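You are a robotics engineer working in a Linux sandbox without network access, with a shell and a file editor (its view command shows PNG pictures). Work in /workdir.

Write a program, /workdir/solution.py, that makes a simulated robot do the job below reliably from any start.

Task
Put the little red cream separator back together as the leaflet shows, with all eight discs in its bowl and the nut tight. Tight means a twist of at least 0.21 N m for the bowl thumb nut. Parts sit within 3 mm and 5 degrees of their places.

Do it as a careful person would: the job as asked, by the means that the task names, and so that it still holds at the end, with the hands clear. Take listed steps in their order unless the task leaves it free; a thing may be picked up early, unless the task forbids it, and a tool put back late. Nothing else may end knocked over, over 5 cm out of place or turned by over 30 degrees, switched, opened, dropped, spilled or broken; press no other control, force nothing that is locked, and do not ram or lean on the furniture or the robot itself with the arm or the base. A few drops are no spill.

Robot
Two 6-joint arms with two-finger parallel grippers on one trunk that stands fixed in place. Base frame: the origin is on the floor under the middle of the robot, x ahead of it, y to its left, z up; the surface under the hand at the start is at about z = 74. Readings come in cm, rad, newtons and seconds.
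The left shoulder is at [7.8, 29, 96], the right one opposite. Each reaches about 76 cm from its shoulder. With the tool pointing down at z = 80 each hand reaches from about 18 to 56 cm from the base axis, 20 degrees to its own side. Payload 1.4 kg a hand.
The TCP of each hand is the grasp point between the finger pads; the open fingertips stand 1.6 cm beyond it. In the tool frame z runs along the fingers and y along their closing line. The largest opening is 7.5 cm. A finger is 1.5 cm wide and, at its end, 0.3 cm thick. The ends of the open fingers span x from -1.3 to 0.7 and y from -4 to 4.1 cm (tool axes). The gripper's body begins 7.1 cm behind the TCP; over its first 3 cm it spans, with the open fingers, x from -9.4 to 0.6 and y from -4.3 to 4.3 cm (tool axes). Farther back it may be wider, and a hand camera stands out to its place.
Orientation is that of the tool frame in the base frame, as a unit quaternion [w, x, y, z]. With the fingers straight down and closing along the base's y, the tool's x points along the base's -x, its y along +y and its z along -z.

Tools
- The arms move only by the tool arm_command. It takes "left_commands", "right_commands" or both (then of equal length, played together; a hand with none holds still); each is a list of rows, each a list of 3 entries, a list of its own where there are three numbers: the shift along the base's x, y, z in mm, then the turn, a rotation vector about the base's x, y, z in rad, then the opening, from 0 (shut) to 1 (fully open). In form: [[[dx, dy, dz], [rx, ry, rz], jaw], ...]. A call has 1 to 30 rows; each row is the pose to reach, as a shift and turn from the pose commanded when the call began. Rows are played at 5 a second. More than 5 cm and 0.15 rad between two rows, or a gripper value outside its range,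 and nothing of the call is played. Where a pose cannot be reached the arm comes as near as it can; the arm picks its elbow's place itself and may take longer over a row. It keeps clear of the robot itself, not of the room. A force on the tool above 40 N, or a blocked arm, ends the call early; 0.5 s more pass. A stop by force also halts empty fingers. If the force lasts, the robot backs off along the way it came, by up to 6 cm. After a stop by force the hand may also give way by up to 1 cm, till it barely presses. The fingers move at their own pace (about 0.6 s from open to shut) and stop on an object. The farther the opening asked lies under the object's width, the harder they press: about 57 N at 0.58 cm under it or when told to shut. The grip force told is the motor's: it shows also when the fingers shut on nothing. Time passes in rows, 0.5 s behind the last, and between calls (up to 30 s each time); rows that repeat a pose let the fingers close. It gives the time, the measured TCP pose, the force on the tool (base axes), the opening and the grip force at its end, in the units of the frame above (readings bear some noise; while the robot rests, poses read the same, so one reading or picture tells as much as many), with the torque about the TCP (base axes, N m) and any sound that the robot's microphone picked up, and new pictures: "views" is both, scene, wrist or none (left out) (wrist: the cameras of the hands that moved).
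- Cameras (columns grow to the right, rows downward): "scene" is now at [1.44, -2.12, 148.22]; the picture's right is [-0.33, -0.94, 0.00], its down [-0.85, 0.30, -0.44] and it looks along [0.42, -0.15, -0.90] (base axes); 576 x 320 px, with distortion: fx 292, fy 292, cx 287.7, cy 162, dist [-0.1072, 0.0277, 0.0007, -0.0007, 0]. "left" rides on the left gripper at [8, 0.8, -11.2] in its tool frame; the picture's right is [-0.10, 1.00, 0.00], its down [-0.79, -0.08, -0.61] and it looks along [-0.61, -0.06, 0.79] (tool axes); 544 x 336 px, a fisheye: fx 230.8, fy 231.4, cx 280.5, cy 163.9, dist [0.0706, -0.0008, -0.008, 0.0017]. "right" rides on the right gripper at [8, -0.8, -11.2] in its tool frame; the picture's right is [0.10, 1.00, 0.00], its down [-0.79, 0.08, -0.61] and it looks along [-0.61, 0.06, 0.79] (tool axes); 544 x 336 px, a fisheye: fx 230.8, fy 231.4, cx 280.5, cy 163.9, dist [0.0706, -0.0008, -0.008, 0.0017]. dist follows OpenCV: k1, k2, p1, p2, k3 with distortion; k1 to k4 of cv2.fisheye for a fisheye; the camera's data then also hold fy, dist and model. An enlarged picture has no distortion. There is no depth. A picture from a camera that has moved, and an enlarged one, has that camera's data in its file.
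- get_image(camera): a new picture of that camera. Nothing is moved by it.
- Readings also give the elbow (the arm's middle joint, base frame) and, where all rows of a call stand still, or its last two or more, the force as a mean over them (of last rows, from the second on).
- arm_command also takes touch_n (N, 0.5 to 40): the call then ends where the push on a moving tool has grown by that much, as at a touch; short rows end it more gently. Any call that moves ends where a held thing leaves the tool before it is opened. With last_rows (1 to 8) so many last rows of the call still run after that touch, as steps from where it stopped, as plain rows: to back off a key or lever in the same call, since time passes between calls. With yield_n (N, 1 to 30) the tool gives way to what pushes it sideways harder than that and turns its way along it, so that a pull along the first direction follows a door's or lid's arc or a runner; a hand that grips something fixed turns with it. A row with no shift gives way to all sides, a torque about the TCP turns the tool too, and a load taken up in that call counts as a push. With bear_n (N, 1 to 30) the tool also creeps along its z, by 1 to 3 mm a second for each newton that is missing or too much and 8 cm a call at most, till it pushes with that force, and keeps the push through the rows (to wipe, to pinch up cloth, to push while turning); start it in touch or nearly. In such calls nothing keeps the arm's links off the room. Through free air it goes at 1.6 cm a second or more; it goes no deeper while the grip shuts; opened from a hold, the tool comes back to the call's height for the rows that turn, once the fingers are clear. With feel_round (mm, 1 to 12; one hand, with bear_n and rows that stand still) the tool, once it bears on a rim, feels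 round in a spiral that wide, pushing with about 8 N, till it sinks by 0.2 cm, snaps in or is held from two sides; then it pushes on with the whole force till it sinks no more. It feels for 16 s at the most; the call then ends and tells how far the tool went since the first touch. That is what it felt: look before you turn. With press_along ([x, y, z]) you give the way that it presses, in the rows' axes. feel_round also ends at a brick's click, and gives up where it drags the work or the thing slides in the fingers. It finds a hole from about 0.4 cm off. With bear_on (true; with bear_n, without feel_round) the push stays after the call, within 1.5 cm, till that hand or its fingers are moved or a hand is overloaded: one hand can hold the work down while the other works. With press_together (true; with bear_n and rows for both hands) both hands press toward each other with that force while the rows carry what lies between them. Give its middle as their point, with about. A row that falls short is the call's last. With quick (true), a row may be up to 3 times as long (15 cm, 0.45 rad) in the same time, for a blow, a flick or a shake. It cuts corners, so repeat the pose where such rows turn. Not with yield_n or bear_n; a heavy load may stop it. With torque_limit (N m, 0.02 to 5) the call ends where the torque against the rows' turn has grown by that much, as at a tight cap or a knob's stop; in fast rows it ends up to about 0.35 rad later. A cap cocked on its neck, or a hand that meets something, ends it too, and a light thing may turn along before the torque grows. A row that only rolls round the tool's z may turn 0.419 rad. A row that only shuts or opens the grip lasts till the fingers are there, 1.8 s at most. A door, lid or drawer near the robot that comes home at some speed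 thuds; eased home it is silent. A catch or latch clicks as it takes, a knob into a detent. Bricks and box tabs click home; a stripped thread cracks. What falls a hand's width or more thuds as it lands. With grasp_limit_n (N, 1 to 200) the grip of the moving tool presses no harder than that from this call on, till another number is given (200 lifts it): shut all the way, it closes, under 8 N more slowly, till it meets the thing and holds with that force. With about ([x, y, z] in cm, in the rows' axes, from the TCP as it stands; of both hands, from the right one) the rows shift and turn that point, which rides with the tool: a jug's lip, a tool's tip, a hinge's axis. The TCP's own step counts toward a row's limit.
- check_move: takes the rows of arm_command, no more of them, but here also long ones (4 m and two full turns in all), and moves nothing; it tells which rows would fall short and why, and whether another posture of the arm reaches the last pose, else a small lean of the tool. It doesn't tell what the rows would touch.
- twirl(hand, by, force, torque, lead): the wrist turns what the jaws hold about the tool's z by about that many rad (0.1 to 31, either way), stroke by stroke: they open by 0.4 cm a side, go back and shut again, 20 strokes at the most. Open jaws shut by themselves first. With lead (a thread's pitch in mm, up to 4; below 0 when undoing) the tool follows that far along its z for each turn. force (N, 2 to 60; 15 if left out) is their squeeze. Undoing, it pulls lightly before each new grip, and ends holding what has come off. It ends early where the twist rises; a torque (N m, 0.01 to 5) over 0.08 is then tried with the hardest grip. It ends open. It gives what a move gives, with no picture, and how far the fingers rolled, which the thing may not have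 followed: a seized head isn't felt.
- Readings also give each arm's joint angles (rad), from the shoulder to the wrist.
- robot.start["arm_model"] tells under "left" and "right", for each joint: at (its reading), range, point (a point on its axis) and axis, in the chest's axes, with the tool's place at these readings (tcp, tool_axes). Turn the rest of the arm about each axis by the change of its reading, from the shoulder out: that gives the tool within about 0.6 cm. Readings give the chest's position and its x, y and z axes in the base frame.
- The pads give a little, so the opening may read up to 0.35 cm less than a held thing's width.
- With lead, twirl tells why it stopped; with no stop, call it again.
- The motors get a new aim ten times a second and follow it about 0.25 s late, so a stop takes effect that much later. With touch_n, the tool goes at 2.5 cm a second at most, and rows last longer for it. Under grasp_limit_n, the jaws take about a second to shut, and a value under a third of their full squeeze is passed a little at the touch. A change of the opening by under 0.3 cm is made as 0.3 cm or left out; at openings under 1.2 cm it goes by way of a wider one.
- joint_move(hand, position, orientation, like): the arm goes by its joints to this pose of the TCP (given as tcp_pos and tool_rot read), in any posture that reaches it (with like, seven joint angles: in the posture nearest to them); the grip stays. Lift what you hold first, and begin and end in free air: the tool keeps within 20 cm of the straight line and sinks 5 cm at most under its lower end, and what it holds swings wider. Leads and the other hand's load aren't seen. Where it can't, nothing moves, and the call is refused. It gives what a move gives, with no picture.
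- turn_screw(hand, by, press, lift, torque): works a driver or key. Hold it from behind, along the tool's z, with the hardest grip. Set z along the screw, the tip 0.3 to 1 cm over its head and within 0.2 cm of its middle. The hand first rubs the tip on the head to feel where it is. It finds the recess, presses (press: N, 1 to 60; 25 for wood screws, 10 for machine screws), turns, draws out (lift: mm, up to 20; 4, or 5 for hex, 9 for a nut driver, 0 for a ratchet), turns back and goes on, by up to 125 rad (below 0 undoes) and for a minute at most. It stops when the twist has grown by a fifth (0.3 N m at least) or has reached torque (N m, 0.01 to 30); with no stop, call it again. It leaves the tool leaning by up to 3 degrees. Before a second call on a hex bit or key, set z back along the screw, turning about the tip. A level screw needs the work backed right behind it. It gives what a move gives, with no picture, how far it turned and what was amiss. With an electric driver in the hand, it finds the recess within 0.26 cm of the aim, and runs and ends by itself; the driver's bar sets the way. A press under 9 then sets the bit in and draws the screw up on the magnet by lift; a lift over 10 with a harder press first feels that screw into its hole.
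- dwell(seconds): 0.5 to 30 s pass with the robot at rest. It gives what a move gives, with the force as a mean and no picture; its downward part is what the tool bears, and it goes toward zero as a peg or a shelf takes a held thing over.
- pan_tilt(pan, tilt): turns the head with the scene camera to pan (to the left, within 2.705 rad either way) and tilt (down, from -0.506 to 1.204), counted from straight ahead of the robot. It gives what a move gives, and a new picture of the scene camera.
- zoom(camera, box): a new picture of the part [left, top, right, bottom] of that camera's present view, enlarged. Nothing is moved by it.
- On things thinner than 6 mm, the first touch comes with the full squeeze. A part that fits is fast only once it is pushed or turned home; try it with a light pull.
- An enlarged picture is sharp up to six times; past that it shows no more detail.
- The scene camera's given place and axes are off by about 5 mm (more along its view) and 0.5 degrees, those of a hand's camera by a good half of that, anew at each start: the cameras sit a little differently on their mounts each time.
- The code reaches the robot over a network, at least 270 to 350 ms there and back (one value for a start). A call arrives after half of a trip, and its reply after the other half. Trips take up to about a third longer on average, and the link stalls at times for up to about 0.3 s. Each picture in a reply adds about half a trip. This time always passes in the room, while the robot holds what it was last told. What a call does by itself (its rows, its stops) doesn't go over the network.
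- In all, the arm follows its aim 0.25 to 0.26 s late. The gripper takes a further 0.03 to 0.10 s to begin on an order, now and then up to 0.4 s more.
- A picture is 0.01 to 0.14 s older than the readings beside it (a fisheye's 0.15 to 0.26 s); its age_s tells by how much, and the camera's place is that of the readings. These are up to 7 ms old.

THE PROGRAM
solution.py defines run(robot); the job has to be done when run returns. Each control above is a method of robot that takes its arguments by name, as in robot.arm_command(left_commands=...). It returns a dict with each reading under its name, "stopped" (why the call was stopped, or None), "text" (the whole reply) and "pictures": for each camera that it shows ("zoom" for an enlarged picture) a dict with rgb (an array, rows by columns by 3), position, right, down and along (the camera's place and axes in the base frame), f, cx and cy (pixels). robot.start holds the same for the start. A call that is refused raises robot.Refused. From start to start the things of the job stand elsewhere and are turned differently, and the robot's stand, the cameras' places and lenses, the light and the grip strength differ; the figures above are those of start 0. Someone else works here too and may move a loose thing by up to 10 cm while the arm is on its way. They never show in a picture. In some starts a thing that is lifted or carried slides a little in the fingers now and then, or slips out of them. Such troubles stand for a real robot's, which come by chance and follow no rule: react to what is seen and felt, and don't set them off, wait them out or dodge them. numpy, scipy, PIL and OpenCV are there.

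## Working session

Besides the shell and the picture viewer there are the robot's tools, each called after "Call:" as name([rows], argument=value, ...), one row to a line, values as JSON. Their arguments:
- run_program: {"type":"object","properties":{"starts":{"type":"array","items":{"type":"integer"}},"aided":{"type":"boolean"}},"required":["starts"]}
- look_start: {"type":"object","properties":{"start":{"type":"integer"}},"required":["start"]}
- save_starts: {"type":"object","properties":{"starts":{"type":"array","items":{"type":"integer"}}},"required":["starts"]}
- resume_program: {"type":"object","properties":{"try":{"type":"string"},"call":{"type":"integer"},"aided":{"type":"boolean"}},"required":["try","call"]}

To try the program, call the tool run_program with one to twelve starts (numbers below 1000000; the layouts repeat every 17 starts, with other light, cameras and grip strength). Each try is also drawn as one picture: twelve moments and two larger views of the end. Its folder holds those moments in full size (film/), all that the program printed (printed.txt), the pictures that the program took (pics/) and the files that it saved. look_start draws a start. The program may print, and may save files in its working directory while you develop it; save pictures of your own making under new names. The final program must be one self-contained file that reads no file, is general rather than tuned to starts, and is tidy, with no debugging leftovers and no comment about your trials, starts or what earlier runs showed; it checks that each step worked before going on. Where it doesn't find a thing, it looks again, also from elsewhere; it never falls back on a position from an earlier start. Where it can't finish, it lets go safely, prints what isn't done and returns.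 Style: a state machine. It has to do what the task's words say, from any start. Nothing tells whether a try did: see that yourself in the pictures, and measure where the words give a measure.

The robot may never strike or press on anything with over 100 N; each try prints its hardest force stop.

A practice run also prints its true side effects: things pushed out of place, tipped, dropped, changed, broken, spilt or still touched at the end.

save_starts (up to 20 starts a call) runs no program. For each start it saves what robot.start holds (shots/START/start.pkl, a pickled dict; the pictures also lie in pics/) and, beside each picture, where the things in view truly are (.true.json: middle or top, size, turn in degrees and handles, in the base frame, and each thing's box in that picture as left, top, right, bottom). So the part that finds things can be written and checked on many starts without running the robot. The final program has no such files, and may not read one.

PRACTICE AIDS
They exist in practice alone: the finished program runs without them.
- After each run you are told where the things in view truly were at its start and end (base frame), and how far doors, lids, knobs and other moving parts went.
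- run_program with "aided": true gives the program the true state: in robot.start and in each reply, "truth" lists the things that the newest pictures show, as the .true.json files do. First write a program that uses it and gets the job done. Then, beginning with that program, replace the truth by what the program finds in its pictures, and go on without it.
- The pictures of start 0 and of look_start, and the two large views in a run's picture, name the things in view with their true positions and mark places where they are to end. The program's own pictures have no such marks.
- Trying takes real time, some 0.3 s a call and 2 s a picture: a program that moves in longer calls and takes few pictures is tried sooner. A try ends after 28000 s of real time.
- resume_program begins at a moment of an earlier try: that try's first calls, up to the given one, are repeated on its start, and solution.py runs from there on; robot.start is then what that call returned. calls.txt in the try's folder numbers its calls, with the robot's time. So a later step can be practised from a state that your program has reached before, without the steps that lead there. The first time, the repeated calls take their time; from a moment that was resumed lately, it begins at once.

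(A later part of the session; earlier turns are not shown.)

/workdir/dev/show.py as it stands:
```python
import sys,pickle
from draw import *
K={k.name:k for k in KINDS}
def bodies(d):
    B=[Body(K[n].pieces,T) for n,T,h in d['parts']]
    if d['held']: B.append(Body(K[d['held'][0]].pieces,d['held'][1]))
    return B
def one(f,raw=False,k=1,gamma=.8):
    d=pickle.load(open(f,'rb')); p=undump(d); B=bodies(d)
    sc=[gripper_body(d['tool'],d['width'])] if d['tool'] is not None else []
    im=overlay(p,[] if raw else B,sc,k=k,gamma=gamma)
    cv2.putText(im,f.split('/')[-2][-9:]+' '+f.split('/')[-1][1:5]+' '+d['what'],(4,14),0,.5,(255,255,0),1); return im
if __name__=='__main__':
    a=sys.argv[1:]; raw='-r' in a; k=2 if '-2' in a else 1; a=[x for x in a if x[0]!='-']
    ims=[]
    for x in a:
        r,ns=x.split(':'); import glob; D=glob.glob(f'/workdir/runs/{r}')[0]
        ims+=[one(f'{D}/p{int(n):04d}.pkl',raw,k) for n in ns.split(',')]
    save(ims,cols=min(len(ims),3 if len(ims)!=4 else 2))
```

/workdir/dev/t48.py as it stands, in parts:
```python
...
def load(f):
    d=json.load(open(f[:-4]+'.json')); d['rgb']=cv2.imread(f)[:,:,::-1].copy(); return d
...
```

```bash
cd /workdir; cat dev/src/f_plan.py
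```

```text
# ---------------------------------------------------------------- choosing grips and ways

HEADINGS = np.arange(-180, 180, 10) * DEG
TILTS = np.arange(0, 61, 5) * DEG               # of the fingers against a part's axis
RIGHTING_TILTS = np.arange(-50, 61, 5) * DEG    # the same for a part that leans far
GIVING_TILTS = np.arange(100, 261, 10) * DEG    # and for one that is held out to the other hand
CRUISE = MAT + 12.5         # nothing loose stands this tall
DECK = (16.5, 86.5)         # front and top of the plate that bears the arms
DETOUR = 6.0                # cost of setting a part down on its way, for the other arm
STAND_OFF = 6.0             # from which the hands come together to pass a part


@dataclass
class Plan:
    cost: float
    arm: Arm
    grip: Grip
    hold: np.ndarray        # the tool in the part's frame
    contact: np.ndarray     # where the pads touch the part, in the tool frame
    target: np.ndarray      # the part where it is put; None if it is handed over
    to_seat: bool = True    # or only to a place on the mat, for the other arm


def clearance(world, points, radii=0.0, without=()):
    """For each row of points, the least gap between balls round them and the things in the room."""
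    gaps = (world.leaflet.distance(points) - radii).min(-1)
    low, high = points.reshape(-1, 3).min(0), points.reshape(-1, 3).max(0)
    for body in world.bodies(without):
        if level_distance(np.clip(body.middle, low, high), body.middle) < 19:
            gaps = np.minimum(gaps, (body.distance_from_above(points) - radii).min(-1))
    return gaps


def robot_clearance(world, arm, points, radii):
    """For each row of points, the least gap between balls round them and the rest of the robot."""
    gaps = [np.maximum(points[..., 0] - DECK[0], points[..., 2] - DECK[1]),
            np.maximum(level_distance(points, arm.turret) - 5.5, points[..., 2] - 101)]
    for other, (tool, width) in world.bracing.items():
        if other is not arm:
            (centres,), other_radii = other.balls(tool[None])
            gaps.append((np.linalg.norm(points[..., None, :] - centres, axis=-1) - other_radii).min(-1) - 0.4)
            gaps.append(gripper_body(tool, width, palm=False).distance(points))
    return (np.min(gaps, 0) - radii).min(-1)


def hand_clearance(world, arm, tools, opening, touched=()):
    """Gap round the hand and wrist at each of the tool poses.  The fingers may come near what is touched."""
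    centres, radii = arm.balls(tools)
    fingers = apply_all(tools, finger_points(opening))
    return np.min([clearance(world, centres, radii), clearance(world, fingers, without=touched),
                   robot_clearance(world, arm, centres, radii), robot_clearance(world, arm, fingers, 0.0),
                   (centres[..., 2] - radii).min(1) - MAT], 0)


def contact_at(grip, tilt):
    return pad_contact(grip.depth, tilt if TILTS[0] <= tilt <= TILTS[-1] else 0.0)


def holds(grip, side=1, tilts=TILTS):
    """Tool poses in a part's frame: tilts by headings."""
    axes = tool_axes(*[angles.ravel() for angles in np.meshgrid(HEADINGS, tilts)]).reshape(len(tilts), -1, 3, 3)
    contacts = np.array([[contact_at(grip, tilt)] for tilt in tilts])
    return pose(UP * grip.height + side * grip.wall * axes[..., 1], axes) @ pose(-contacts)


def posture_costs(q, margin):
    costs = 4 * np.maximum(1 - margin / 0.3, 0) ** 2 + 0.6 * q[:, 5] ** 2 + 2.4 * (q[:, 4] - np.pi / 2) ** 2
    return np.where(margin > 0.03, costs, np.inf)


def gap_costs(gaps):
    return np.where(gaps > 0.2, 4 * np.maximum(1.3 - gaps, 0) ** 2, np.inf)


def pose_costs(world, arm, tools, rise, opening, touched):
    """How awkward it is to come down by rise to each of the tool poses; infinite where it can't be done."""
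    shape, tools = tools.shape[:-2], tools.reshape(-1, 4, 4)
    q, margin = arm.joints_for(tools)
    costs = posture_costs(q, np.minimum(margin, arm.joints_for(raised(tools, rise))[1]))
    able = costs < np.inf
    if able.any():
        costs[able] += gap_costs(hand_clearance(world, arm, tools[able], opening, touched))
    return costs.reshape(shape)


def lowest_tip(tools, opening):
    """The height of the fingers' lowest point at each of the tool poses."""
    return (tools[..., 2, :3] @ finger_points(opening).T).min(-1) + tools[..., 2, 3]


def floor_under(part):
    return min(MAT, part.bottom)


def grip_height(part, grip):
    return apply(part.T, UP * grip.height)[2]


def over_grip(part, grip):
    """How far the part reaches up over the place where it is gripped."""
    return part.kind.shape.height - grip.height if grip.wall else part.top - grip_height(part, grip)


def grip_for(part, grips=GRIPS):
    """The part's grip; a thin part that lies on the table is taken with the very tips."""
    grip = grips[part.kind]
    room = grip_height(part, grip) - floor_under(part)
    return replace(grip, depth=room, tilt=0, press=0.3 * (room < 0.6)) if room < grip.depth else grip


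def pick_rise(part):
    """Height over the grip from which the hand looks at a part, and by which it lifts it."""
    return max(over_grip(part, GRIPS[part.kind]) + 3.0, 4.5 if part.kind is PLUG else 3.5)


def pick_costs(world, arm, part, grip, tools, failed):
    """How awkward it is to take the part up with each of the holds; worse if a like plan has failed."""
    touched = [part, part.holder] + world.tower * world.on_tower(part)
    picks = part.T @ tools
    costs = pose_costs(world, arm, picks, pick_rise(part), grip.opening, touched)
    if not grip.wall:
        slope, sunk = np.abs(picks[..., 2, 1]), np.maximum(floor_under(part) - lowest_tip(picks, grip.width), 0)
        costs += np.where((slope < 0.45) & (sunk < 0.5), 20 * slope ** 2 + 10 * sunk ** 2, np.inf)
    if part.kind is RING and part.holder:
        askew = np.abs(np.cos(HEADINGS + yaw_of(part.T) - yaw_of(part.holder.T)))
        costs += np.where(askew < 0.6, 30 * askew ** 2, np.inf)     # the fingers have to close between its bars
    for plan in failed:
        costs += 2.0 * (plan.arm is arm) * (np.linalg.norm((tools - plan.hold)[..., :3, :3], axis=(-2, -1)) < 0.5)
    return costs


def tilt_costs(grip, tilts):
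    return ((tilts[:, None] / DEG - grip.tilt) / 15) ** 2


def cheapest(costs):
    return np.unravel_index(costs.argmin(), costs.shape)


def best_plan(world, arm, part, target, rise, keep_bearing, failed):
    """The best way for the arm to take the part to the target, or None."""
    grip, best = grip_for(part), None
    tilts = TILTS if grip.wall or part.lean < 25 * DEG else RIGHTING_TILTS
    for side in (-1, 1) if grip.wall else (1,):
        tools = holds(grip, side, tilts)
        puts = pose_costs(world, arm, target @ tools, rise, grip.opening, world.tower + [part])
        costs = pick_costs(world, arm, part, grip, tools, failed) + tilt_costs(grip, tilts)
        costs += puts if keep_bearing else puts.min(1, keepdims=True)
        if len(part.pieces) > 1:
            costs[:, -side * np.sin(HEADINGS) > 0.9] = np.inf       # the tube is there
        tilt, heading = cheapest(costs)
        if costs[tilt, heading] < (best.cost if best else np.inf):
            turned = 0.0 if keep_bearing else HEADINGS[puts[tilt].argmin()] - HEADINGS[heading]
            best = Plan(costs[tilt, heading], arm, grip, tools[tilt, heading], contact_at(grip, tilts[tilt]),
                        target @ spin(turned))
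    return best


def seat_costs(world, arm, kind, target, rise):
    """How awkward it is for the arm to bring a part down to the target with each of the usual holds."""
    grip = GRIPS[kind]
    return pose_costs(world, arm, target @ holds(grip), rise, grip.opening, world.tower) + tilt_costs(grip, TILTS)


def best_giving(world, arm, part, target, rise, failed):
    """The best way for the arm to take a fallen part up so that its top stays free for the other hand, or None."""
    grip = grip_for(part, GIVING_GRIPS)
    tools = holds(grip, 1, GIVING_TILTS)
    costs = pick_costs(world, arm, part, grip, tools, failed) + 4 * (1 - tools[..., 2, 2])
    costs += 8 * (1 + (part.T @ tools)[..., 2, 2])
    costs += min(seat_costs(world, world.other_arm(arm), part.kind, target, rise).min(), DETOUR)
    best = cheapest(costs)
    return Plan(costs[best], arm, grip, tools[best], contact_at(grip, np.pi), None) if costs[best] < np.inf else None


def hands_gap(giver, giver_opening, taker, taker_opening, tools):
    """The gap between two hands, for each of the taker's tool poses in the giver's tool frame."""
    own, other = hand_balls(giver.mount), hand_balls(taker.mount)
    gaps = []
    for poses, opening, balls, near in ((tools, taker_opening, other, giver_opening),
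                                        (inverse(tools), giver_opening, own, taker_opening)):
        body = gripper_body(np.eye(4), near)
        gaps += [body.distance(apply_all(poses, finger_points(opening))).min(1),
                 (body.distance(apply_all(poses, balls[:, :3])) - balls[:, 3]).min(1) - 1]
    between = np.linalg.norm(apply_all(tools, other[:, :3])[:, :, None] - own[:, :3], axis=-1)
    return np.min(gaps + [(between - other[:, 3:] - own[:, 3]).min((1, 2)) - 1], 0)


def best_exchange(world, giver, load, kind, target, rise):
    """Where the giver's tool best holds out its load, and the other arm's plan to take that to the target; or None."""
    taker, grip = world.other_arm(giver), GRIPS[kind]
    puts = seat_costs(world, taker, kind, target, rise)
    wishes = np.minimum(puts.min(1), DETOUR + (TILTS / (15 * DEG)) ** 2)[:, None]
    tools = (load.T @ holds(grip)).reshape(-1, 4, 4)
    gaps = [hands_gap(giver, giver.width + wider, taker, opening, backed(tools, distance))
            for wider, opening, distance in ((0, grip.opening, 0), (0, grip.opening, 1.5), (1.4, grip.width, 0))]
    hold_costs = (gap_costs(np.min(gaps, 0)).reshape(len(TILTS), -1) + wishes).ravel()
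    options = np.argsort(hold_costs + np.repeat(np.arange(len(TILTS)) % 2 * 100, len(HEADINGS)))[:40]
    places = np.array(list(itertools.product(range(26, 48, 7), range(-14, 15, 7), range(89, 112, 7))), float)
    axes = tool_axes(*np.array(list(itertools.product(range(-120, 121, 20), range(30, 111, 20)))).T * DEG)
    offers = (pose(places[:, None, None], axes[:, None]) @ spin(HEADINGS[::3])).reshape(-1, 4, 4)
    offer_costs = posture_costs(*giver.kinematics.solve(offers)) + 0.1 * (offers[:, 2, 3] - MAT)
    good = np.argsort(offer_costs)[:6000]
    offers = offers[good]
    costs = np.stack([posture_costs(*taker.kinematics.solve(offers @ tools[k])) + hold_costs[k] + offer_costs[good]
                      for k in options], 1)
    for ranks in np.split(np.argsort(costs, None)[:6000], 20):
        offer, option = np.unravel_index(ranks, costs.shape)
        takes = offers[offer] @ tools[options[option]]
        totals = costs[offer, option] + sum(pose_costs(world, arm, backed(poses, back), 2.0, FULL_OPENING, ()) / 2
                                            for arm, poses in ((giver, offers[offer]), (taker, takes))
                                            for back in (0, STAND_OFF))
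        if totals.min() < np.inf:
            tilt, heading = divmod(options[option[totals.argmin()]], len(HEADINGS))
            plan = Plan(puts[tilt].min(), taker, grip, holds(grip)[tilt, heading], contact_at(grip, TILTS[tilt]),
                        target @ spin(HEADINGS[puts[tilt].argmin()] - HEADINGS[heading]))
            return offers[offer[totals.argmin()]], plan
    return None


def best_view(world, part, attempt):
    """The arm and the tool pose from which it best looks at the part, however that lies; or None."""
    tilts = TILTS[:10:3]
    height = 2 * np.hypot(part.kind.shape.radius, part.kind.shape.height / 2) + 3 - (part.middle[2] - MAT)
    tools = np.array([backed(pose(part.middle, tool_axes(HEADINGS, tilt)), max(height, 6) / np.cos(tilt))
                      for tilt in tilts])
    best = np.inf, None
    for arm in world.arms:
        costs = pose_costs(world, arm, tools, 2.0, FULL_OPENING, [part]) + (tilts[:, None] / (20 * DEG)) ** 2
        costs += 1.5 * np.cos(3 * HEADINGS + 2 * attempt)       # from another side each time
        eyes = (tools @ arm.mount)[..., :3, 3].reshape(-1, 3)
        costs += 10 * sum(body.hides(eyes, part.middle + UP) for body in world.bodies([part])).reshape(costs.shape)
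        best = min(best, (costs.min(), (arm, tools[cheapest(costs)])), key=lambda option: option[0])
    return best[1]


def free_places(world, part):
    """Places on the mat in front of the stand with room for the part and the fingers, best first."""
    places = world.stand.position + Lathe.revolve((12, 0), np.arange(120, 271, 10) * DEG)
    gaps = clearance(world, places[:, None] + UP, part.kind.shape.radius, without=[part])
    return [places[k] for k in np.argsort(0.01 * places[:, 1] - np.minimum(gaps, 3)) if gaps[k] > 1.5]


def resting_pose(world, arm, part, load):
    """Where the arm can set its load down as upright as may be: on a free place, or else where the part has been."""
    places = free_places(world, part)[:8]
    if not places:
        return part.T
    axes = tool_axes(*np.array(list(itertools.product(HEADINGS[::2], np.arange(-30, 46, 15) * DEG))).T)
    poses = pose(rotation=axes) @ load.T
    points = apply_all(poses, Body(load.pieces, np.eye(4)).points())
    poses = pose(np.array(places)[:, None] - np.c_[points.mean(1)[:, :2], points[..., 2].min(1)]) @ poses
    costs = pose_costs(world, arm, poses @ inverse(load.T), 3.0, arm.width + 1.5, ())
    costs += 30 * np.minimum(1 - poses[..., 2, 2], 0.4) + 0.1 * np.arange(len(places))[:, None]
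    return poses[cheapest(costs)] if costs.min() < np.inf else part.T


def best_stroke(world, arm, nut, touched):
    """The worth and the tool poses, in the nut's frame, of the arm's best clockwise stroke round the nut."""
    grip, best = GRIPS[NUT], (0.0, None)
    tools = holds(grip)[TILTS < 40 * DEG]
    costs = pose_costs(world, arm, nut @ tools, 2.5, grip.opening, touched)
    for tilt, first in zip(*np.nonzero(costs < 6)):
        turns = np.arange(first, first - 19, -1)
        turns = turns[:np.r_[costs[tilt, turns] < 6, False].argmin()]
        worth = (len(turns) - 1) * (1 - 0.08 * costs[tilt, turns].mean()) * np.cos(TILTS[tilt])
        best = max(best, (worth, tools[tilt, turns]), key=lambda option: option[0])
    return best


def best_brace(world, hood, nut, touched):
    """The arm that holds the hood from the side, its tool pose in the hood's frame, and the arm that turns the nut."""
    best = 0.0, None
    for (arm, turner), (height, tilt) in itertools.product((world.arms, world.arms[::-1]),
                                                           ((1.2, 80), (1.5, 85), (2.4, 88))):
        tools = pose(UP * height, tool_axes(HEADINGS, tilt * DEG)) @ pose((0, 0, -0.85))
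        costs = pose_costs(world, arm, hood.T @ tools, 5.0, FULL_OPENING, [hood])
        if costs.min() < np.inf:
            world.bracing = {arm: (hood.T @ tools[costs.argmin()], GRIPS[HOOD].width)}
            worth = best_stroke(world, turner, nut, touched)[0] / (1 + 0.06 * costs.min())
            best = max(best, (worth, (arm, tools[costs.argmin()], turner)), key=lambda option: option[0])
            world.bracing = {}
    return best[1]


def route(world, arm, goal, load=None):
    """Legs that go up, across and down to the goal, as low as is safe.  load: a held body, in the tool frame."""
    start = arm.tool
    tips = np.vstack([finger_points(arm.width)] + ([load.points()] if load else []))
    best = -np.inf, None
    for extra in np.arange(0, 25, 3):
        rises = [np.clip(CRUISE + extra - apply(T, tips)[:, 2].min(), 0, 25) for T in (start, goal)]
        if level_distance(goal[:3, 3], start[:3, 3]) < 2.5:
            rises = [extra, extra]
        rises[1] = max(rises[1], 2.0 if load else 0.0)
        legs = [(raised(start, rises[0]), True, FAST), (raised(goal, rises[1]), False, FAST), (goal, True, BRISK)]
        joints = arm.trajectory(legs)
        tools = arm.calibration.true_poses(np.linspace(joints[:-1], joints[1:], 3)[:2].reshape(-1, 6), 0.0)
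        tools = np.concatenate([[start, goal], tools])
        gaps = np.minimum(hand_clearance(world, arm, tools, arm.width), clearance(world, apply_all(tools, tips)))
        away = [level_distance(tools[:, :3, 3], T[:3, 3]) for T in (start, goal)]
        spare = (gaps - np.min([gaps[k] - 0.3 + 0.5 * away[k] for k in (0, 1)], 0).clip(None, 2.5)).min()
        if spare >= 0:
            return legs
        best = max(best, (spare, legs), key=lambda option: option[0])
    return best[1]
```

```bash
cd /workdir; cat dev/src/d_arm.py; cat dev/ed.py; cat dev/build.sh
```

```text
# ---------------------------------------------------------------- the arms

JOINTS = [0, 1, 3, 4, 5, 6]
LEAST_BEND = 0.17       # of the elbow
FULL_OPENING = 7.5
GREATEST_LEAD = np.array([1.5, 1.5, 3.0, 0.06, 0.06, 0.06])
FAST, BRISK, SLOW = 4.0, 1.5, 0.5       # cm per row


class Slipped(Exception):
    """What the hand held has left it."""


class Blocked(Exception):
    """An arm has not got to where it was sent."""


def tool_axes(heading, tilt):
    """Fingers down and closing level; they lean forward by tilt toward the heading."""
    angles = np.stack(np.broadcast_arrays(heading, -np.asarray(tilt)), -1)
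    return Rotation.from_euler("ZY", angles).as_matrix() * [-1, 1, -1]


def in_short_steps(poses):
    """All but the first of the poses, with more between those that are too far apart for one row."""
    steps = []
    for a, b in zip(poses, poses[1:]):
        twist = twist_to(a, b)
        count = 1 + int(max(np.linalg.norm(twist[:3]) / 4.8, np.linalg.norm(twist[3:]) / 0.145))
        steps += [motion(twist * (k + 1) / count, a[:3, 3]) @ a for k in range(count)]
    return steps


class Kinematics:
    """A turret, three parallel pitch joints, a side joint and a roll joint."""

    def __init__(self, model, chest):
        self.rest = np.array(model["at"])[JOINTS]
        self.limits = np.array(model["range"])[JOINTS]
        self.points = np.array(model["point"])[JOINTS] + chest
        self.axes = unit(np.array(model["axis"])[JOINTS])
        self.tool = pose(np.array(model["tcp"]) + chest, orthonormal(model["tool_axes"]))
        turret, shoulder, elbow, pitch, side, roll = self.points
        wrist = roll + self.axes[5] * ((side - roll) @ self.axes[5])
        self.wrist = apply(inverse(self.tool), wrist)
        self.links = np.linalg.norm([elbow - shoulder, pitch - elbow, wrist - pitch], axis=1)
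        self.offset = np.linalg.norm((shoulder - turret)[:2])
        self.zero, natural = self.angles(self.tool[None])[:2]
        self.signs = np.sign((natural[0] * self.axes).sum(1))

    def angles(self, T):
        """Geometric joint angles of the tool poses, their axes, and how far the elbow is stretched."""
        wrist = T[:, :3, :3] @ self.wrist + T[:, :3, 3]
        fingers = T[:, :3, 2]
        out = unit((wrist - self.points[0]) * [1, 1, 0])
        across = np.cross(UP, out)
        pitch = np.arctan2((fingers * out).sum(1), fingers[:, 2]) % (2 * np.pi)
        link = np.sin(pitch)[:, None] * out + np.cos(pitch)[:, None] * UP
        hinge = np.cross(link, across)
        side = np.arcsin(np.clip((fingers * across).sum(1), -1, 1))
        roll = np.arctan2(-(T[:, :3, 1] * hinge).sum(1), (T[:, :3, 0] * hinge).sum(1))
        joint = wrist - self.links[2] * link
        r, z = ((joint - self.points[0]) * out).sum(1) - self.offset, joint[:, 2] - self.points[1, 2]
        upper, fore = self.links[:2]
        bend = np.arccos(np.clip((r * r + z * z - upper ** 2 - fore ** 2) / (2 * upper * fore), -1, np.cos(LEAST_BEND)))
        lift = np.arctan2(r, z) - np.arctan2(fore * np.sin(bend), upper + fore * np.cos(bend))
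        angles = np.stack([np.arctan2(out[:, 1], out[:, 0]), lift, bend, pitch - lift - bend, side, roll], 1)
        axes = np.stack([np.broadcast_to(UP, out.shape), across, across, across, hinge, fingers], 1)
        return angles, axes, upper + fore - np.hypot(r, z)

    def solve(self, T):
        """Joint angles for an array of tool poses, and their least margin to a limit (rad)."""
        angles, _, slack = self.angles(T)
        q = self.rest + self.signs * (angles - self.zero)
        q[:, 5] = wrap(q[:, 5])
        margin = np.minimum(q - self.limits[:, 0], self.limits[:, 1] - q).min(1)
        return q, np.minimum(margin, slack / 6 - 0.05)

    def clipped(self, q):
        return np.clip(q, *(self.limits + [0.015, -0.015]).T)

    def within_reach(self, T):
        """The tool poses, drawn back where the arm can't take them."""
        q, margin = self.solve(T)
        return np.where(margin[:, None, None] > 0.015, T, self.forward(self.clipped(q))[0])

    def forward(self, q):
        """Tool poses, joint axes and joint points for an array of joint angles."""
        D = np.tile(np.eye(4), (len(q), 1, 1))
        axes, points = [], []
        for axis, point, angle in zip(self.axes, self.points, (q - self.rest).T):
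            axes.append(D[:, :3, :3] @ axis)
            points.append(D[:, :3, :3] @ point + D[:, :3, 3])
            R = turn(np.outer(angle, axis))
            D = D @ pose(point - R @ point, R)
        return D @ self.tool, np.stack(axes, 1), np.stack(points, 1)


class Calibration:
    """The difference between an arm's readings and its true pose.

    The state holds, six numbers each: joint offsets, sag under weight, gear errors, backlash,
    the error of the arm's mount, and a local error that fades as the arm moves on.
    """
    LOCAL = np.r_[[0.08] * 3, [0.2 * DEG] * 3]

    def __init__(self, kinematics, belief):
        self.kinematics, self.belief = kinematics, belief
        sigma = np.r_[np.array([1.2, 1.5, 1.5, 2, 2, 2.5]) * DEG, np.array([0, 1, 1.2, 1.5, 1, 1]) * DEG,
                      [0.8 * DEG] * 6, [0.07 * DEG] * 6, [0.6] * 3, [1.0 * DEG] * 3, self.LOCAL]
        self.state = np.zeros(36)
        self.state[18:24] = -np.array([0.12, 0.04, 0.04, 0.04, 0, 0]) * DEG
        belief.renew(self, np.diag(sigma ** 2 + 1e-12))

    def correct(self, step):
        self.state += step

    def factors(self, q, direction):
        """What each group of joint errors is multiplied by, and the derivative of the tool's twist by the joints."""
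        tool, axes, points = self.kinematics.forward(q)
        tcp = tool[:, None, :3, 3]
        masses = [(points[:, 1:3].mean(1), 1.2, 2), (points[:, 2:4].mean(1), 1.0, 3),
                  (points[:, 4], 0.5, 4), ((points[:, 5] + tcp[:, 0]) / 2, 1.0, 6)]
        load = sum(mass * (np.cross(UP, centre[:, None] - points) * axes).sum(2) * (np.arange(6) < carriers)
                   for centre, mass, carriers in masses) / 40
        factors = np.stack(np.broadcast_arrays(1.0, load, q - [0, 0.5, 1.5, 0.7, 1.57, 0], direction), 1)
        return factors, np.concatenate([np.cross(axes, tcp - points), axes], 2).transpose(0, 2, 1)

    def true_poses(self, q, direction):
        bent = q + (self.factors(q, direction)[0] * self.state[:24].reshape(4, 6)).sum(1)
        poses = motion(self.state[24:30], self.kinematics.points[0]) @ self.kinematics.forward(bent)[0]
        return motion(self.state[30:], poses[:, :3, 3]) @ poses

    def rates(self, q, direction):
        """Derivative of the tool's twist by the state."""
        (factors,), (jacobian,) = self.factors(q[None], direction)
        lever = self.kinematics.forward(q[None])[0][0, :3, 3] - self.kinematics.points[0]
        return np.hstack([jacobian * factor for factor in factors] + [carried(lever), np.eye(6)])

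    def travel(self, distance):
        keep = np.r_[np.ones(30), np.full(6, np.exp(-distance / 15))]
        self.state *= keep
        self.belief.renew(self, np.diag((1 - keep ** 2) * np.r_[np.zeros(30), self.LOCAL ** 2]), {self: np.diag(keep)})


class Arm:
    """Moves one arm through true poses and keeps track of what it was told and where it is."""

    def __init__(self, robot, side, belief):
        self.robot, self.side = robot, side
        self.kinematics = Kinematics(robot.start["arm_model"][side], np.array(robot.start["chest position"]))
        self.calibration = Calibration(self.kinematics, belief)
        self.turret = self.kinematics.points[0]
        self.direction = np.zeros(6)
        self.q = None
        self.take_readings(robot.start)
        self.commanded, self.lead = self.read.copy(), np.zeros(6)
        self.jaw = 1.0
        self.lens = robot.start["pictures"][side]
        self.mount = self.told_mount = inverse(self.read) @ camera_pose(self.lens)
        self.calibrated = False

    def take_readings(self, reply):
        w, x, y, z = reply[self.side + "_tool_rot"]
        self.take_pose(pose(reply[self.side + "_tcp_pos"], Rotation.from_quat([x, y, z, w]).as_matrix()))
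        self.reply, self.width, self.torque = reply, reply[self.side + "_width"], reply[self.side + "_wrist_torque"]

    def take_pose(self, read):
        q = self.kinematics.solve(read[None])[0][0]
        if self.q is not None:
            self.direction = np.clip(self.direction + (q - self.q) / 0.003, -1, 1)
            change = twist_to(self.read, read)
            self.calibration.travel(np.linalg.norm(change[:3]) + 15 * np.linalg.norm(change[3:]))
        self.read, self.q = read, q

    @property
    def tool(self):
        """The true pose of the tool, as far as it is known."""
        return self.calibration.true_poses(self.q[None], self.direction)[0]

    @property
    def camera(self):
        return self.tool @ self.mount

    def balls(self, tools):
        """Centres, for each of the tool poses, and radii of balls that fill the hand and the wrist."""
        balls = hand_balls(self.mount)
        joints = self.kinematics.forward(self.kinematics.solve(tools)[0])[2]
        links = np.stack([joints[:, 4], joints[:, 3], (2 * joints[:, 3] + joints[:, 2]) / 3], 1)
        return np.concatenate([apply_all(tools, balls[:, :3]), links], 1), np.r_[balls[:, 3] + 0.3, [5.0] * 3]

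    def camera_rates(self, pivot):
        rates = carried(pivot - self.tool[:3, 3]) @ self.calibration.rates(self.q, self.direction)
        return {self.calibration: rates}

    def look(self, points):
        """An enlarged picture of the hand camera that holds the points."""
        whole = Picture({**self.lens, "rgb": self.lens["rgb"][:8, :8]})
        whole.T = self.camera
        height, width = self.lens["rgb"].shape[:2]
        pixels = whole.project(points).clip(0, [width, height])
        half = np.clip(np.ptp(pixels, axis=0).max() / 2 + 12, 100, height / 2 - 1)
        return self.enlarged(np.clip((pixels.min(0) + pixels.max(0)) / 2, half, [width - half, height - half]), half)

    def enlarged(self, middle, half):
        box = np.r_[np.subtract(middle, half), np.add(middle, half)].tolist()
        return self.still_picture(lambda: self.robot.zoom(camera=self.side, box=box)["pictures"]["zoom"])

    def look_round(self):
        return self.still_picture(lambda: self.robot.get_image(camera=self.side)["pictures"][self.side])

    def still_picture(self, take):
        """Takes a picture, and takes it again while the arm still swings."""
        for _ in range(5):
            data = take()
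            drift = twist_to(self.read @ self.told_mount, camera_pose(data))
            if np.linalg.norm(drift[:3]) < 0.15 and np.linalg.norm(drift[3:]) < 0.45 * DEG:
                break
            self.take_readings(self.robot.dwell(seconds=0.5))
        self.take_pose(camera_pose(data) @ inverse(self.told_mount))
        picture = Picture(data)
        picture.T, picture.source = self.camera, self
        return picture

    def find_fingers(self):
        """Learns where the camera sits on the gripper from the fingertips.  Returns whether they were found."""
        tips = both_fingers(FINGERTIP, self.width)
        picture = self.look(apply(self.tool, np.concatenate(tips)))
        picture.T = self.told_mount
        fingers = Body([(Wire(tip, 0.08), np.eye(4)) for tip in tips], np.eye(4))
        fit = match(picture, [fingers], [], np.zeros(3), spread(0.3, 0.2 * DEG), tries=5)
        if fit.support > 0.55:
            self.mount = inverse(motion(fit.twist, np.zeros(3))) @ self.told_mount
        return fit.support > 0.55

    def joints_for(self, goals, before=None):
        """The joint readings at which the tool truly has these poses, and their margins to the limits."""
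        q, margin = self.kinematics.solve(goals)
        for _ in range(3):
            direction = 0.0 if before is None else np.clip(self.direction + (q - before) / 0.003, -1, 1)
            read = self.kinematics.forward(q)[0] @ inverse(self.calibration.true_poses(q, direction)) @ goals
            q, margin = self.kinematics.solve(read)
        return q, margin

    def leg(self, start, goal, straight):
        """Joint angles along a straight line or along the joints' own arcs."""
        end = self.kinematics.clipped(self.joints_for(goal[None], start)[0][0])
        first, last = self.kinematics.forward(np.array([start, end]))[0]
        twist = twist_to(first, last)
        count = 2 + int(np.linalg.norm(twist[:3]) + 20 * np.abs(end - start).max())
        shares = np.arange(1, count + 1)[:, None] / count
        if not straight:
            return start + shares * (end - start)
        line = np.array([motion(twist * share, first[:3, 3]) @ first for share in shares])
        return self.kinematics.clipped(self.kinematics.solve(line)[0])

    def trajectory(self, legs):
        """Joint angles, one set a row, along legs of (goal, straight, cm per row), with rounded corners."""
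        path, pace = [self.q], []
        for goal, straight, speed in legs:
            q = self.leg(path[-1], goal, straight)
            path.extend(q)
            pace.extend([speed] * len(q))
        path = np.array(path)
        poses = self.kinematics.forward(path)[0]
        shifts = np.linalg.norm(np.diff(poses[:, :3, 3], axis=0), axis=1)
        turns = np.linalg.norm(rotation_vector(poses[1:, :3, :3] @ poses[:-1, :3, :3].transpose(0, 2, 1)), axis=1)
        lengths = np.max([shifts, 30 * turns, 33 * np.abs(np.diff(path[:, :4], axis=0)).max(1)], 0) + 1e-6
        time = np.r_[0, np.cumsum(lengths / pace)]
        count = int(np.ceil(time[-1]))
        window = np.hanning(2 + int(np.clip(1.5 * min(max(pace), lengths.sum()) + 1, 1, 6)))[1:-1]
        moments = np.arange(2 - len(window), count + len(window)) * time[-1] / count
        return np.stack([np.convolve(np.interp(moments, time, column), window / window.sum(), "valid")
                         for column in path.T], 1)

    def play(self, poses, opening=None, **options):
        """Sends commanded poses.  Returns why the arm stopped early, or None."""
        if opening is not None:
            self.jaw = float(np.clip(opening / FULL_OPENING, 0, 1))
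        poses = in_short_steps([self.commanded] + poses)
        for first in range(0, len(poses), 30):
            line = [self.commanded] + poses[first:first + 30]
            rows = [[(10 * twist[:3]).tolist(), twist[3:].tolist(), self.jaw]
                    for T in line[1:] for twist in [twist_to(self.commanded, T)]]
            self.take_readings(self.robot.arm_command(**{self.side + "_commands": rows}, **options))
            stopped = self.reply["stopped"] or ("out of reach" if "out of reach" in self.reply["text"] else None)
            if stopped:
                self.commanded = self.nearest_on(line) if "row's line" in stopped else self.read.copy()
                if "left the tool" in stopped:
                    raise Slipped
                return stopped
            self.commanded = line[-1]
        return None

    def nearest_on(self, poses):
        """The pose along a line of poses that is nearest to the reading."""
        line = [motion(twist_to(a, b) * share, a[:3, 3]) @ a for a, b in zip(poses, poses[1:])
                for share in np.linspace(0, 1, 6)]
        return min(line, key=lambda T: np.linalg.norm(twist_to(T, self.read) * [1, 1, 1, 10, 10, 10]))

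    def move(self, legs, opening=None, free=True, **options):
        """Follows the legs.  The commands lead by as much as the tool last trailed them in free air."""
        poses = self.kinematics.forward(self.trajectory(legs))[0]
        stopped = self.play(list(self.kinematics.within_reach(motion(self.lead, poses[:, :3, 3]) @ poses)),
                            opening, **options)
        if free and not stopped:
            self.take_lead()
        return stopped

    def take_lead(self):
        self.lead = np.clip(twist_to(self.read, self.commanded), -GREATEST_LEAD, GREATEST_LEAD)

    def settle(self, goal, tolerance, tries=3):
        """Corrects the pose by the readings until it is within the tolerance (level, upright).

        Each correction is a hop, so that the joints' friction always acts as it does on the way down.
        """
        free_lead = self.lead
        for remaining in range(tries, -1, -1):
            self.take_lead()
            if np.any(sizes(self.lead - free_lead) > (0.9, 1.4, 3 * DEG)):
                self.lead = free_lead
                raise Blocked
            if not remaining or np.all(sizes(twist_to(self.tool, goal)) < (*tolerance, 1 * DEG)):
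                return
            self.move([(raised(goal, 1.7), True, 0.7), (goal, True, 0.7)], free=False)

    def set_opening(self, opening, rows=1, **options):
        return self.play([self.commanded] * rows, opening, **options)

    def parked(self):
        """A pose at the robot's side, out of the scene camera's view of the table."""
        heading = (40 if self.side == "left" else -78) * DEG
        return pose(self.turret * [1, 1, 0] + [26 * np.cos(heading), 26 * np.sin(heading), 104],
                    tool_axes(heading, 22 * DEG))


class Head:
    """The scene camera."""

    def __init__(self, robot, belief):
        self.robot, self.belief = robot, belief
        self.view = self.camera = None

    def correct(self, step):
        self.camera = motion(step, self.camera[:3, 3]) @ self.camera

    def camera_rates(self, pivot):
        return {self: carried(pivot - self.camera[:3, 3])}

    def aim(self, pan, tilt):
        self.view = Picture(self.robot.pan_tilt(pan=pan, tilt=tilt)["pictures"]["scene"])
        self.view.source, self.camera = self, self.view.T
        self.belief.renew(self, spread([0.5, 0.5, 0.8], 0.5 * DEG, self.camera[:3, :3]))
        return self.view

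    def look(self, point, width):
        """An enlarged picture that spans this width at the point.  The head turns if it has to."""
        self.view.T = self.camera
        if not self.view.shows(self.view.project(point), 25):
            way = point - self.camera[:3, 3]
            self.aim(0.7 * np.arctan2(way[1], way[0]), 1.0)
        span = self.view.focal[0] * width / np.linalg.norm(point - self.camera[:3, 3])
        half = self.view.size * span / self.view.size[0] / 2
        middle = np.clip(self.view.project(point), half, self.view.size - half)
        reply = self.robot.zoom(camera="scene", box=np.r_[middle - half, middle + half].tolist())
        picture = Picture(reply["pictures"]["zoom"])
        picture.T, picture.source = self.camera, self
        return picture
def sub(f,a,b,n=1):
    import glob
    p=glob.glob('/workdir/dev/src/'+f+'*')[0]; s=open(p).read(); assert s.count(a)==n,(f,a,s.count(a)); open(p,'w').write(s.replace(a,b))
#!/bin/bash
# usage: dev/build.sh [extra files appended]
cd /workdir; cat dev/src/*.py > dev/core.py; cat dev/core.py "$@" > solution.py; python3 -m py_compile solution.py
```

```bash
cd /workdir; cat > dev/t52.py <<'E'
import pickle,numpy as np,sys
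R=pickle.load(open('/tmp/t51.pkl','rb'))
print(len(R))
for c,k,truth,out,t in R:
    b=lambda L:max(L,key=lambda o:o['s'],default=None); F=lambda o:'-' if not o else '%.2f %s n%d l%.0f m%.2f'%(o['s'],'L' if o['leaning'] else 'U',len(o['ag']),o['lean'],o['ag'].mean())
    print(c[0][2:],c[1],c[2],k[-6:],truth and round(truth[1]),'| ok',F(b([o for o in out if o['ok']])),'| bad',F(b([o for o in out if not o['ok']])),'%.0fs'%t)
E
python3 dev/t52.py; cat dev/t44.py | head -30
```

```text
49
0_start51 48 around e disc 0 | ok 0.74 U n107 l0 m0.72 | bad 0.59 L n114 l126 m0.63 20s
0_start51 55 inspect e disc 0 | ok 0.73 U n107 l0 m0.72 | bad 0.56 L n84 l136 m0.63 26s
0_start51 82 around e disc 0 | ok 0.70 U n110 l0 m0.71 | bad 0.55 L n123 l133 m0.57 21s
0_start51 85 inspect e disc 0 | ok 0.69 U n113 l0 m0.68 | bad 0.55 L n85 l132 m0.62 25s
0_start51 115 around e disc 0 | ok 0.66 L n115 l0 m0.69 | bad 0.63 L n121 l126 m0.65 19s
0_start51 117 inspect e disc 0 | ok 0.59 L n127 l0 m0.63 | bad - 24s
0_start51 124 around e disc 0 | ok 0.66 L n117 l1 m0.69 | bad 0.62 L n125 l134 m0.65 20s
0_start51 126 inspect e disc 0 | ok 0.61 L n124 l0 m0.65 | bad - 20s
0_start52 46 around e disc 180 | ok 0.64 L n117 l179 m0.69 | bad 0.55 L n121 l66 m0.58 17s
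0_start52 48 inspect e disc 180 | ok 0.63 L n127 l178 m0.65 | bad 0.49 L n130 l0 m0.50 17s
0_start52 101 around e disc 180 | ok 0.72 L n123 l177 m0.75 | bad 0.60 L n116 l51 m0.66 15s
0_start52 103 inspect e disc 180 | ok 0.65 L n122 l178 m0.66 | bad 0.47 L n131 l46 m0.49 19s
0_start52 146 around e disc 0 | ok 0.74 U n115 l0 m0.74 | bad 0.56 L n90 l179 m0.61 18s
0_start52 148 inspect e disc 0 | ok 0.68 U n107 l0 m0.69 | bad 0.50 L n77 l133 m0.63 19s
0_start54 37 inspect l hood 18 | ok 0.77 L n155 l19 m0.80 | bad - 42s
0_start54 59 around l hood None | ok - | bad - 18s
0_start54 89 inspect l hood None | ok - | bad - 4s
0_start54 93 near l hood None | ok - | bad - 27s
0_start54 99 around l hood None | ok - | bad - 19s
0_start54 101 near l hood None | ok - | bad - 23s
0_start65 45 around e disc 56 | ok 0.54 L n121 l56 m0.59 | bad 0.44 L n112 l135 m0.50 22s
0_start65 48 inspect e disc 56 | ok 0.61 L n133 l56 m0.61 | bad - 17s
0_start65 83 around e disc 180 | ok 0.64 L n120 l177 m0.71 | bad 0.55 L n124 l58 m0.56 20s
0_start65 85 inspect e disc 180 | ok 0.64 L n128 l176 m0.65 | bad 0.46 L n134 l50 m0.47 23s
0_start65 137 around e disc 39 | ok 0.77 L n116 l40 m0.80 | bad 0.67 L n114 l143 m0.71 19s
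0_start65 139 inspect e disc 39 | ok 0.68 L n124 l39 m0.71 | bad 0.42 L n117 l158 m0.45 20s
1_start53 51 around l ring 0 | ok 0.73 U n177 l0 m0.74 | bad 0.63 L n152 l74 m0.66 6s
1_start53 53 inspect l ring 0 | ok 0.69 L n181 l0 m0.73 | bad - 35s
1_start53 67 around l ring 0 | ok 0.73 U n178 l0 m0.75 | bad 0.53 L n175 l74 m0.60 8s
1_start53 69 inspect l ring 0 | ok 0.71 U n181 l0 m0.71 | bad - 31s
1_start53 89 inspect l hood 16 | ok 0.77 L n153 l16 m0.79 | bad - 41s
1_start53 103 around l hood 21 | ok 0.70 L n161 l21 m0.72 | bad - 19s
1_start53 105 inspect l hood 21 | ok 0.63 L n151 l21 m0.69 | bad - 35s
1_start54 57 inspect l hood 18 | ok 0.81 L n155 l18 m0.83 | bad - 43s
1_start55 25 around g disc 0 | ok 0.80 L n129 l0 m0.80 | bad 0.70 L n133 l1 m0.72 14s
1_start55 27 inspect g disc 0 | ok 0.76 L n149 l0 m0.79 | bad - 20s
1_start55 76 around mb nut 0 | ok 0.77 L n84 l1 m0.79 | bad 0.46 L n80 l70 m0.53 3s
1_start55 78 inspect mb nut 0 | ok 0.64 U n89 l0 m0.65 | bad - 7s
1_start55 105 around l base 108 | ok - | bad - 21s
1_start55 107 near l base 108 | ok - | bad - 52s
1_start55 122 inspect l base 108 | ok - | bad - 38s
1_start55 124 around l base 108 | ok - | bad - 21s
1_start55 126 near l base 108 | ok - | bad - 58s
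1_start59 26 around plug 0 | ok 0.75 L n62 l12 m0.79 | bad 0.78 L n62 l12 m0.81 19s
1_start59 28 inspect plug 0 | ok 0.79 L n77 l0 m0.81 | bad - 24s
1_start59 52 around float 0 | ok 0.63 L n130 l2 m0.64 | bad 0.87 L n67 l172 m0.88 7s
1_start59 54 inspect float 0 | ok 0.64 U n133 l0 m0.64 | bad 0.72 L n66 l172 m0.73 18s
1_start59 82 inspect float 0 | ok 0.55 L n128 l2 m0.58 | bad 0.78 L n68 l172 m0.81 23s
1_start59 90 inspect float 0 | ok 0.65 L n128 l2 m0.66 | bad 0.81 L n67 l132 m0.82 21s
# any-pose search trial
import time
exec(open('/workdir/dev/lay.py').read())
from draw import overlay,save
import draw
def undump(d):
    if isinstance(d['rgb'],bytes): d['rgb']=cv2.imdecode(np.frombuffer(d['rgb'],np.uint8),1)
    p=Picture(dict(rgb=d['rgb'],position=d['T'][:3,3],right=d['T'][:3,0],down=d['T'][:3,1],along=d['T'][:3,2],f=d['f'][0],fy=d['f'][1],cx=d['c'][0],cy=d['c'][1],model=d['lens'],dist=d['k'])); p.source=None; return p
def truths(d):
    t=d.get('truth') or []; return sum([v if isinstance(v,list) else [v] for v in t.values()],[]) if isinstance(t,dict) else t
def case(run,n,kind):
    d=pickle.load(open(f'/workdir/runs/{run}/p{n:04d}.pkl','rb')); p=undump(d)
    f=[f for f in sorted(glob.glob(f'/workdir/runs/{run}/s*.bin')) if int(f.split('/')[-1][1:5])<n][-1]
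    job=snapshot(f); w=job.world
    for b in w.fixtures+[q.holder for q in w.parts if q.holder]:
        if len(b.pieces)==1 and b.pieces[0][0].height<3.3: b.pieces=PEG
    w.doubts=[]; w.leaflet=Body(LEAFLET,w.stand.T)
    holders=w.fixtures+[q.holder for q in w.parts if q.holder]; w.fixtures=holders; w.parts=[]
    for nme,T,h in d['parts']:
        q=Part(K[nme],T); w.parts.append(q)
        if h and w.holders_at(q.position): q.holder=w.holders_at(q.position)[0]; w.fixtures.remove(q.holder)
    tr=[x for x in truths(d) if kind.name.split()[-1] in x.get('name','') and x.get('tilt',0)>5]
    centre=np.array(tr[0]['centre'])+[.7,-.5,0] if tr else w.of_kind(kind)[0].middle if w.of_kind(kind) else job.held.middle if job.load else job.part.middle
    for q in w.of_kind(kind):
        if level_distance(q.middle,centre)<2.5 or kind.count==1: w.take_out(q)
    if d['tool'] is not None:
        job.arm=min(w.arms,key=lambda a:np.linalg.norm(inverse(d['tool'])@p.T-a.mount))
        p.source=job.arm; job.arm.width=d['width']; job.arm.take_pose(job.arm.kinematics.forward(job.arm.joints_for(d['tool'][None])[0])[0][0])
    job.centre=centre
    return d,p,job
```

```bash
cd /workdir; cat > dev/t52.py <<'E'
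import pickle,numpy as np,sys
R=pickle.load(open('/tmp/t51.pkl','rb'))
def L(o): return len(o['ag'])*max(np.ptp(o['px'],axis=0).max()/30,2.5)
def ev(name,f,verbose=False):
    M=[]
    for c,k,truth,out,t in R:
        ok=[f(o) for o in out if o['ok']]; bad=[f(o) for o in out if not o['ok']]
        if ok and bad and not (k=='plug') and not (c[0]=='031_start55' and c[1]==25):
            M.append((max(ok)/max(max(bad),1e-6),k,c[2]))
    def mn(sel): return ' '.join('%.2f'%m for m in sorted(m for m,k,w in M if sel(k,w))[:5])
    print('%-22s'%name,'float:',mn(lambda k,w:k=='float'),'| around:',mn(lambda k,w:k!='float' and w!='inspect'),'| inspect:',mn(lambda k,w:k!='float' and w=='inspect'))
ev('s',lambda o:o['s'])
for p in(.3,.5,.7,1): ev('s*n^%.1f'%p,lambda o:o['s']*len(o['ag'])**p); ev('s*L^%.1f'%p,lambda o:o['s']*L(o)**p)
for c in(.1,.2,.3,.4): ev('(s-%.1f)*n'%c,lambda o:(o['s']-c)*len(o['ag'])); ev('(s-%.1f)*L'%c,lambda o:(o['s']-c)*L(o))
E
python3 dev/t52.py; cd dev; python3 show.py 031_start59:54,82,90 >/dev/null 2>&1; ls -la out/a.png
```

```text
s                      float: 0.70 0.72 0.80 0.88 | around: 1.05 1.08 1.15 1.15 1.17 | inspect: 1.27 1.29 1.29 1.36 1.38
s*n^0.3                float: 0.85 0.88 0.97 1.09 | around: 1.03 1.06 1.15 1.16 1.17 | inspect: 1.28 1.35 1.38 1.39 1.39
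s*L^0.3                float: 0.85 0.88 0.97 1.08 | around: 1.03 1.06 1.15 1.16 1.17 | inspect: 1.29 1.35 1.38 1.39 1.39
s*n^0.5                float: 0.96 1.00 1.10 1.25 | around: 1.02 1.04 1.15 1.16 1.17 | inspect: 1.28 1.33 1.38 1.45 1.46
s*L^0.5                float: 0.96 1.00 1.11 1.24 | around: 1.02 1.04 1.15 1.16 1.17 | inspect: 1.29 1.33 1.38 1.45 1.46
s*n^0.7                float: 1.09 1.14 1.26 1.44 | around: 1.01 1.03 1.14 1.15 1.18 | inspect: 1.27 1.31 1.36 1.52 1.53
s*L^0.7                float: 1.09 1.14 1.26 1.42 | around: 1.01 1.03 1.14 1.15 1.18 | inspect: 1.29 1.31 1.36 1.51 1.53
s*n^1.0                float: 1.32 1.39 1.52 1.78 | around: 0.99 1.01 1.12 1.14 1.15 | inspect: 1.26 1.30 1.35 1.63 1.64
s*L^1.0                float: 1.32 1.39 1.53 1.73 | around: 0.99 1.01 1.12 1.14 1.15 | inspect: 1.28 1.31 1.35 1.56 1.63
(s-0.1)*n              float: 1.24 1.32 1.47 1.74 | around: 1.00 1.02 1.16 1.18 1.21 | inspect: 1.33 1.39 1.45 1.71 1.73
(s-0.1)*L              float: 1.24 1.32 1.48 1.70 | around: 1.00 1.02 1.16 1.18 1.21 | inspect: 1.36 1.39 1.46 1.71 1.73
(s-0.2)*n              float: 1.13 1.23 1.40 1.69 | around: 1.01 1.04 1.22 1.24 1.26 | inspect: 1.46 1.55 1.65 1.85 1.86
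(s-0.2)*L              float: 1.12 1.23 1.41 1.65 | around: 1.01 1.04 1.22 1.24 1.26 | inspect: 1.48 1.54 1.65 1.84 1.85
(s-0.3)*n              float: 0.97 1.10 1.30 1.61 | around: 1.03 1.08 1.32 1.32 1.35 | inspect: 1.71 1.90 2.08 2.09 2.11
(s-0.3)*L              float: 0.97 1.10 1.31 1.58 | around: 1.03 1.08 1.32 1.32 1.35 | inspect: 1.74 1.89 2.08 2.09 2.10
(s-0.4)*n              float: 0.73 0.93 1.15 1.49 | around: 1.07 1.14 1.43 1.55 1.62 | inspect: 2.54 2.57 2.68 3.26 3.86
(s-0.4)*L              float: 0.73 0.93 1.16 1.45 | around: 1.07 1.14 1.43 1.55 1.62 | inspect: 2.57 2.58 2.68 3.25 3.86
-rw-r--r-- 1 agent agent 1048326 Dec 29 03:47 out/a.png
```

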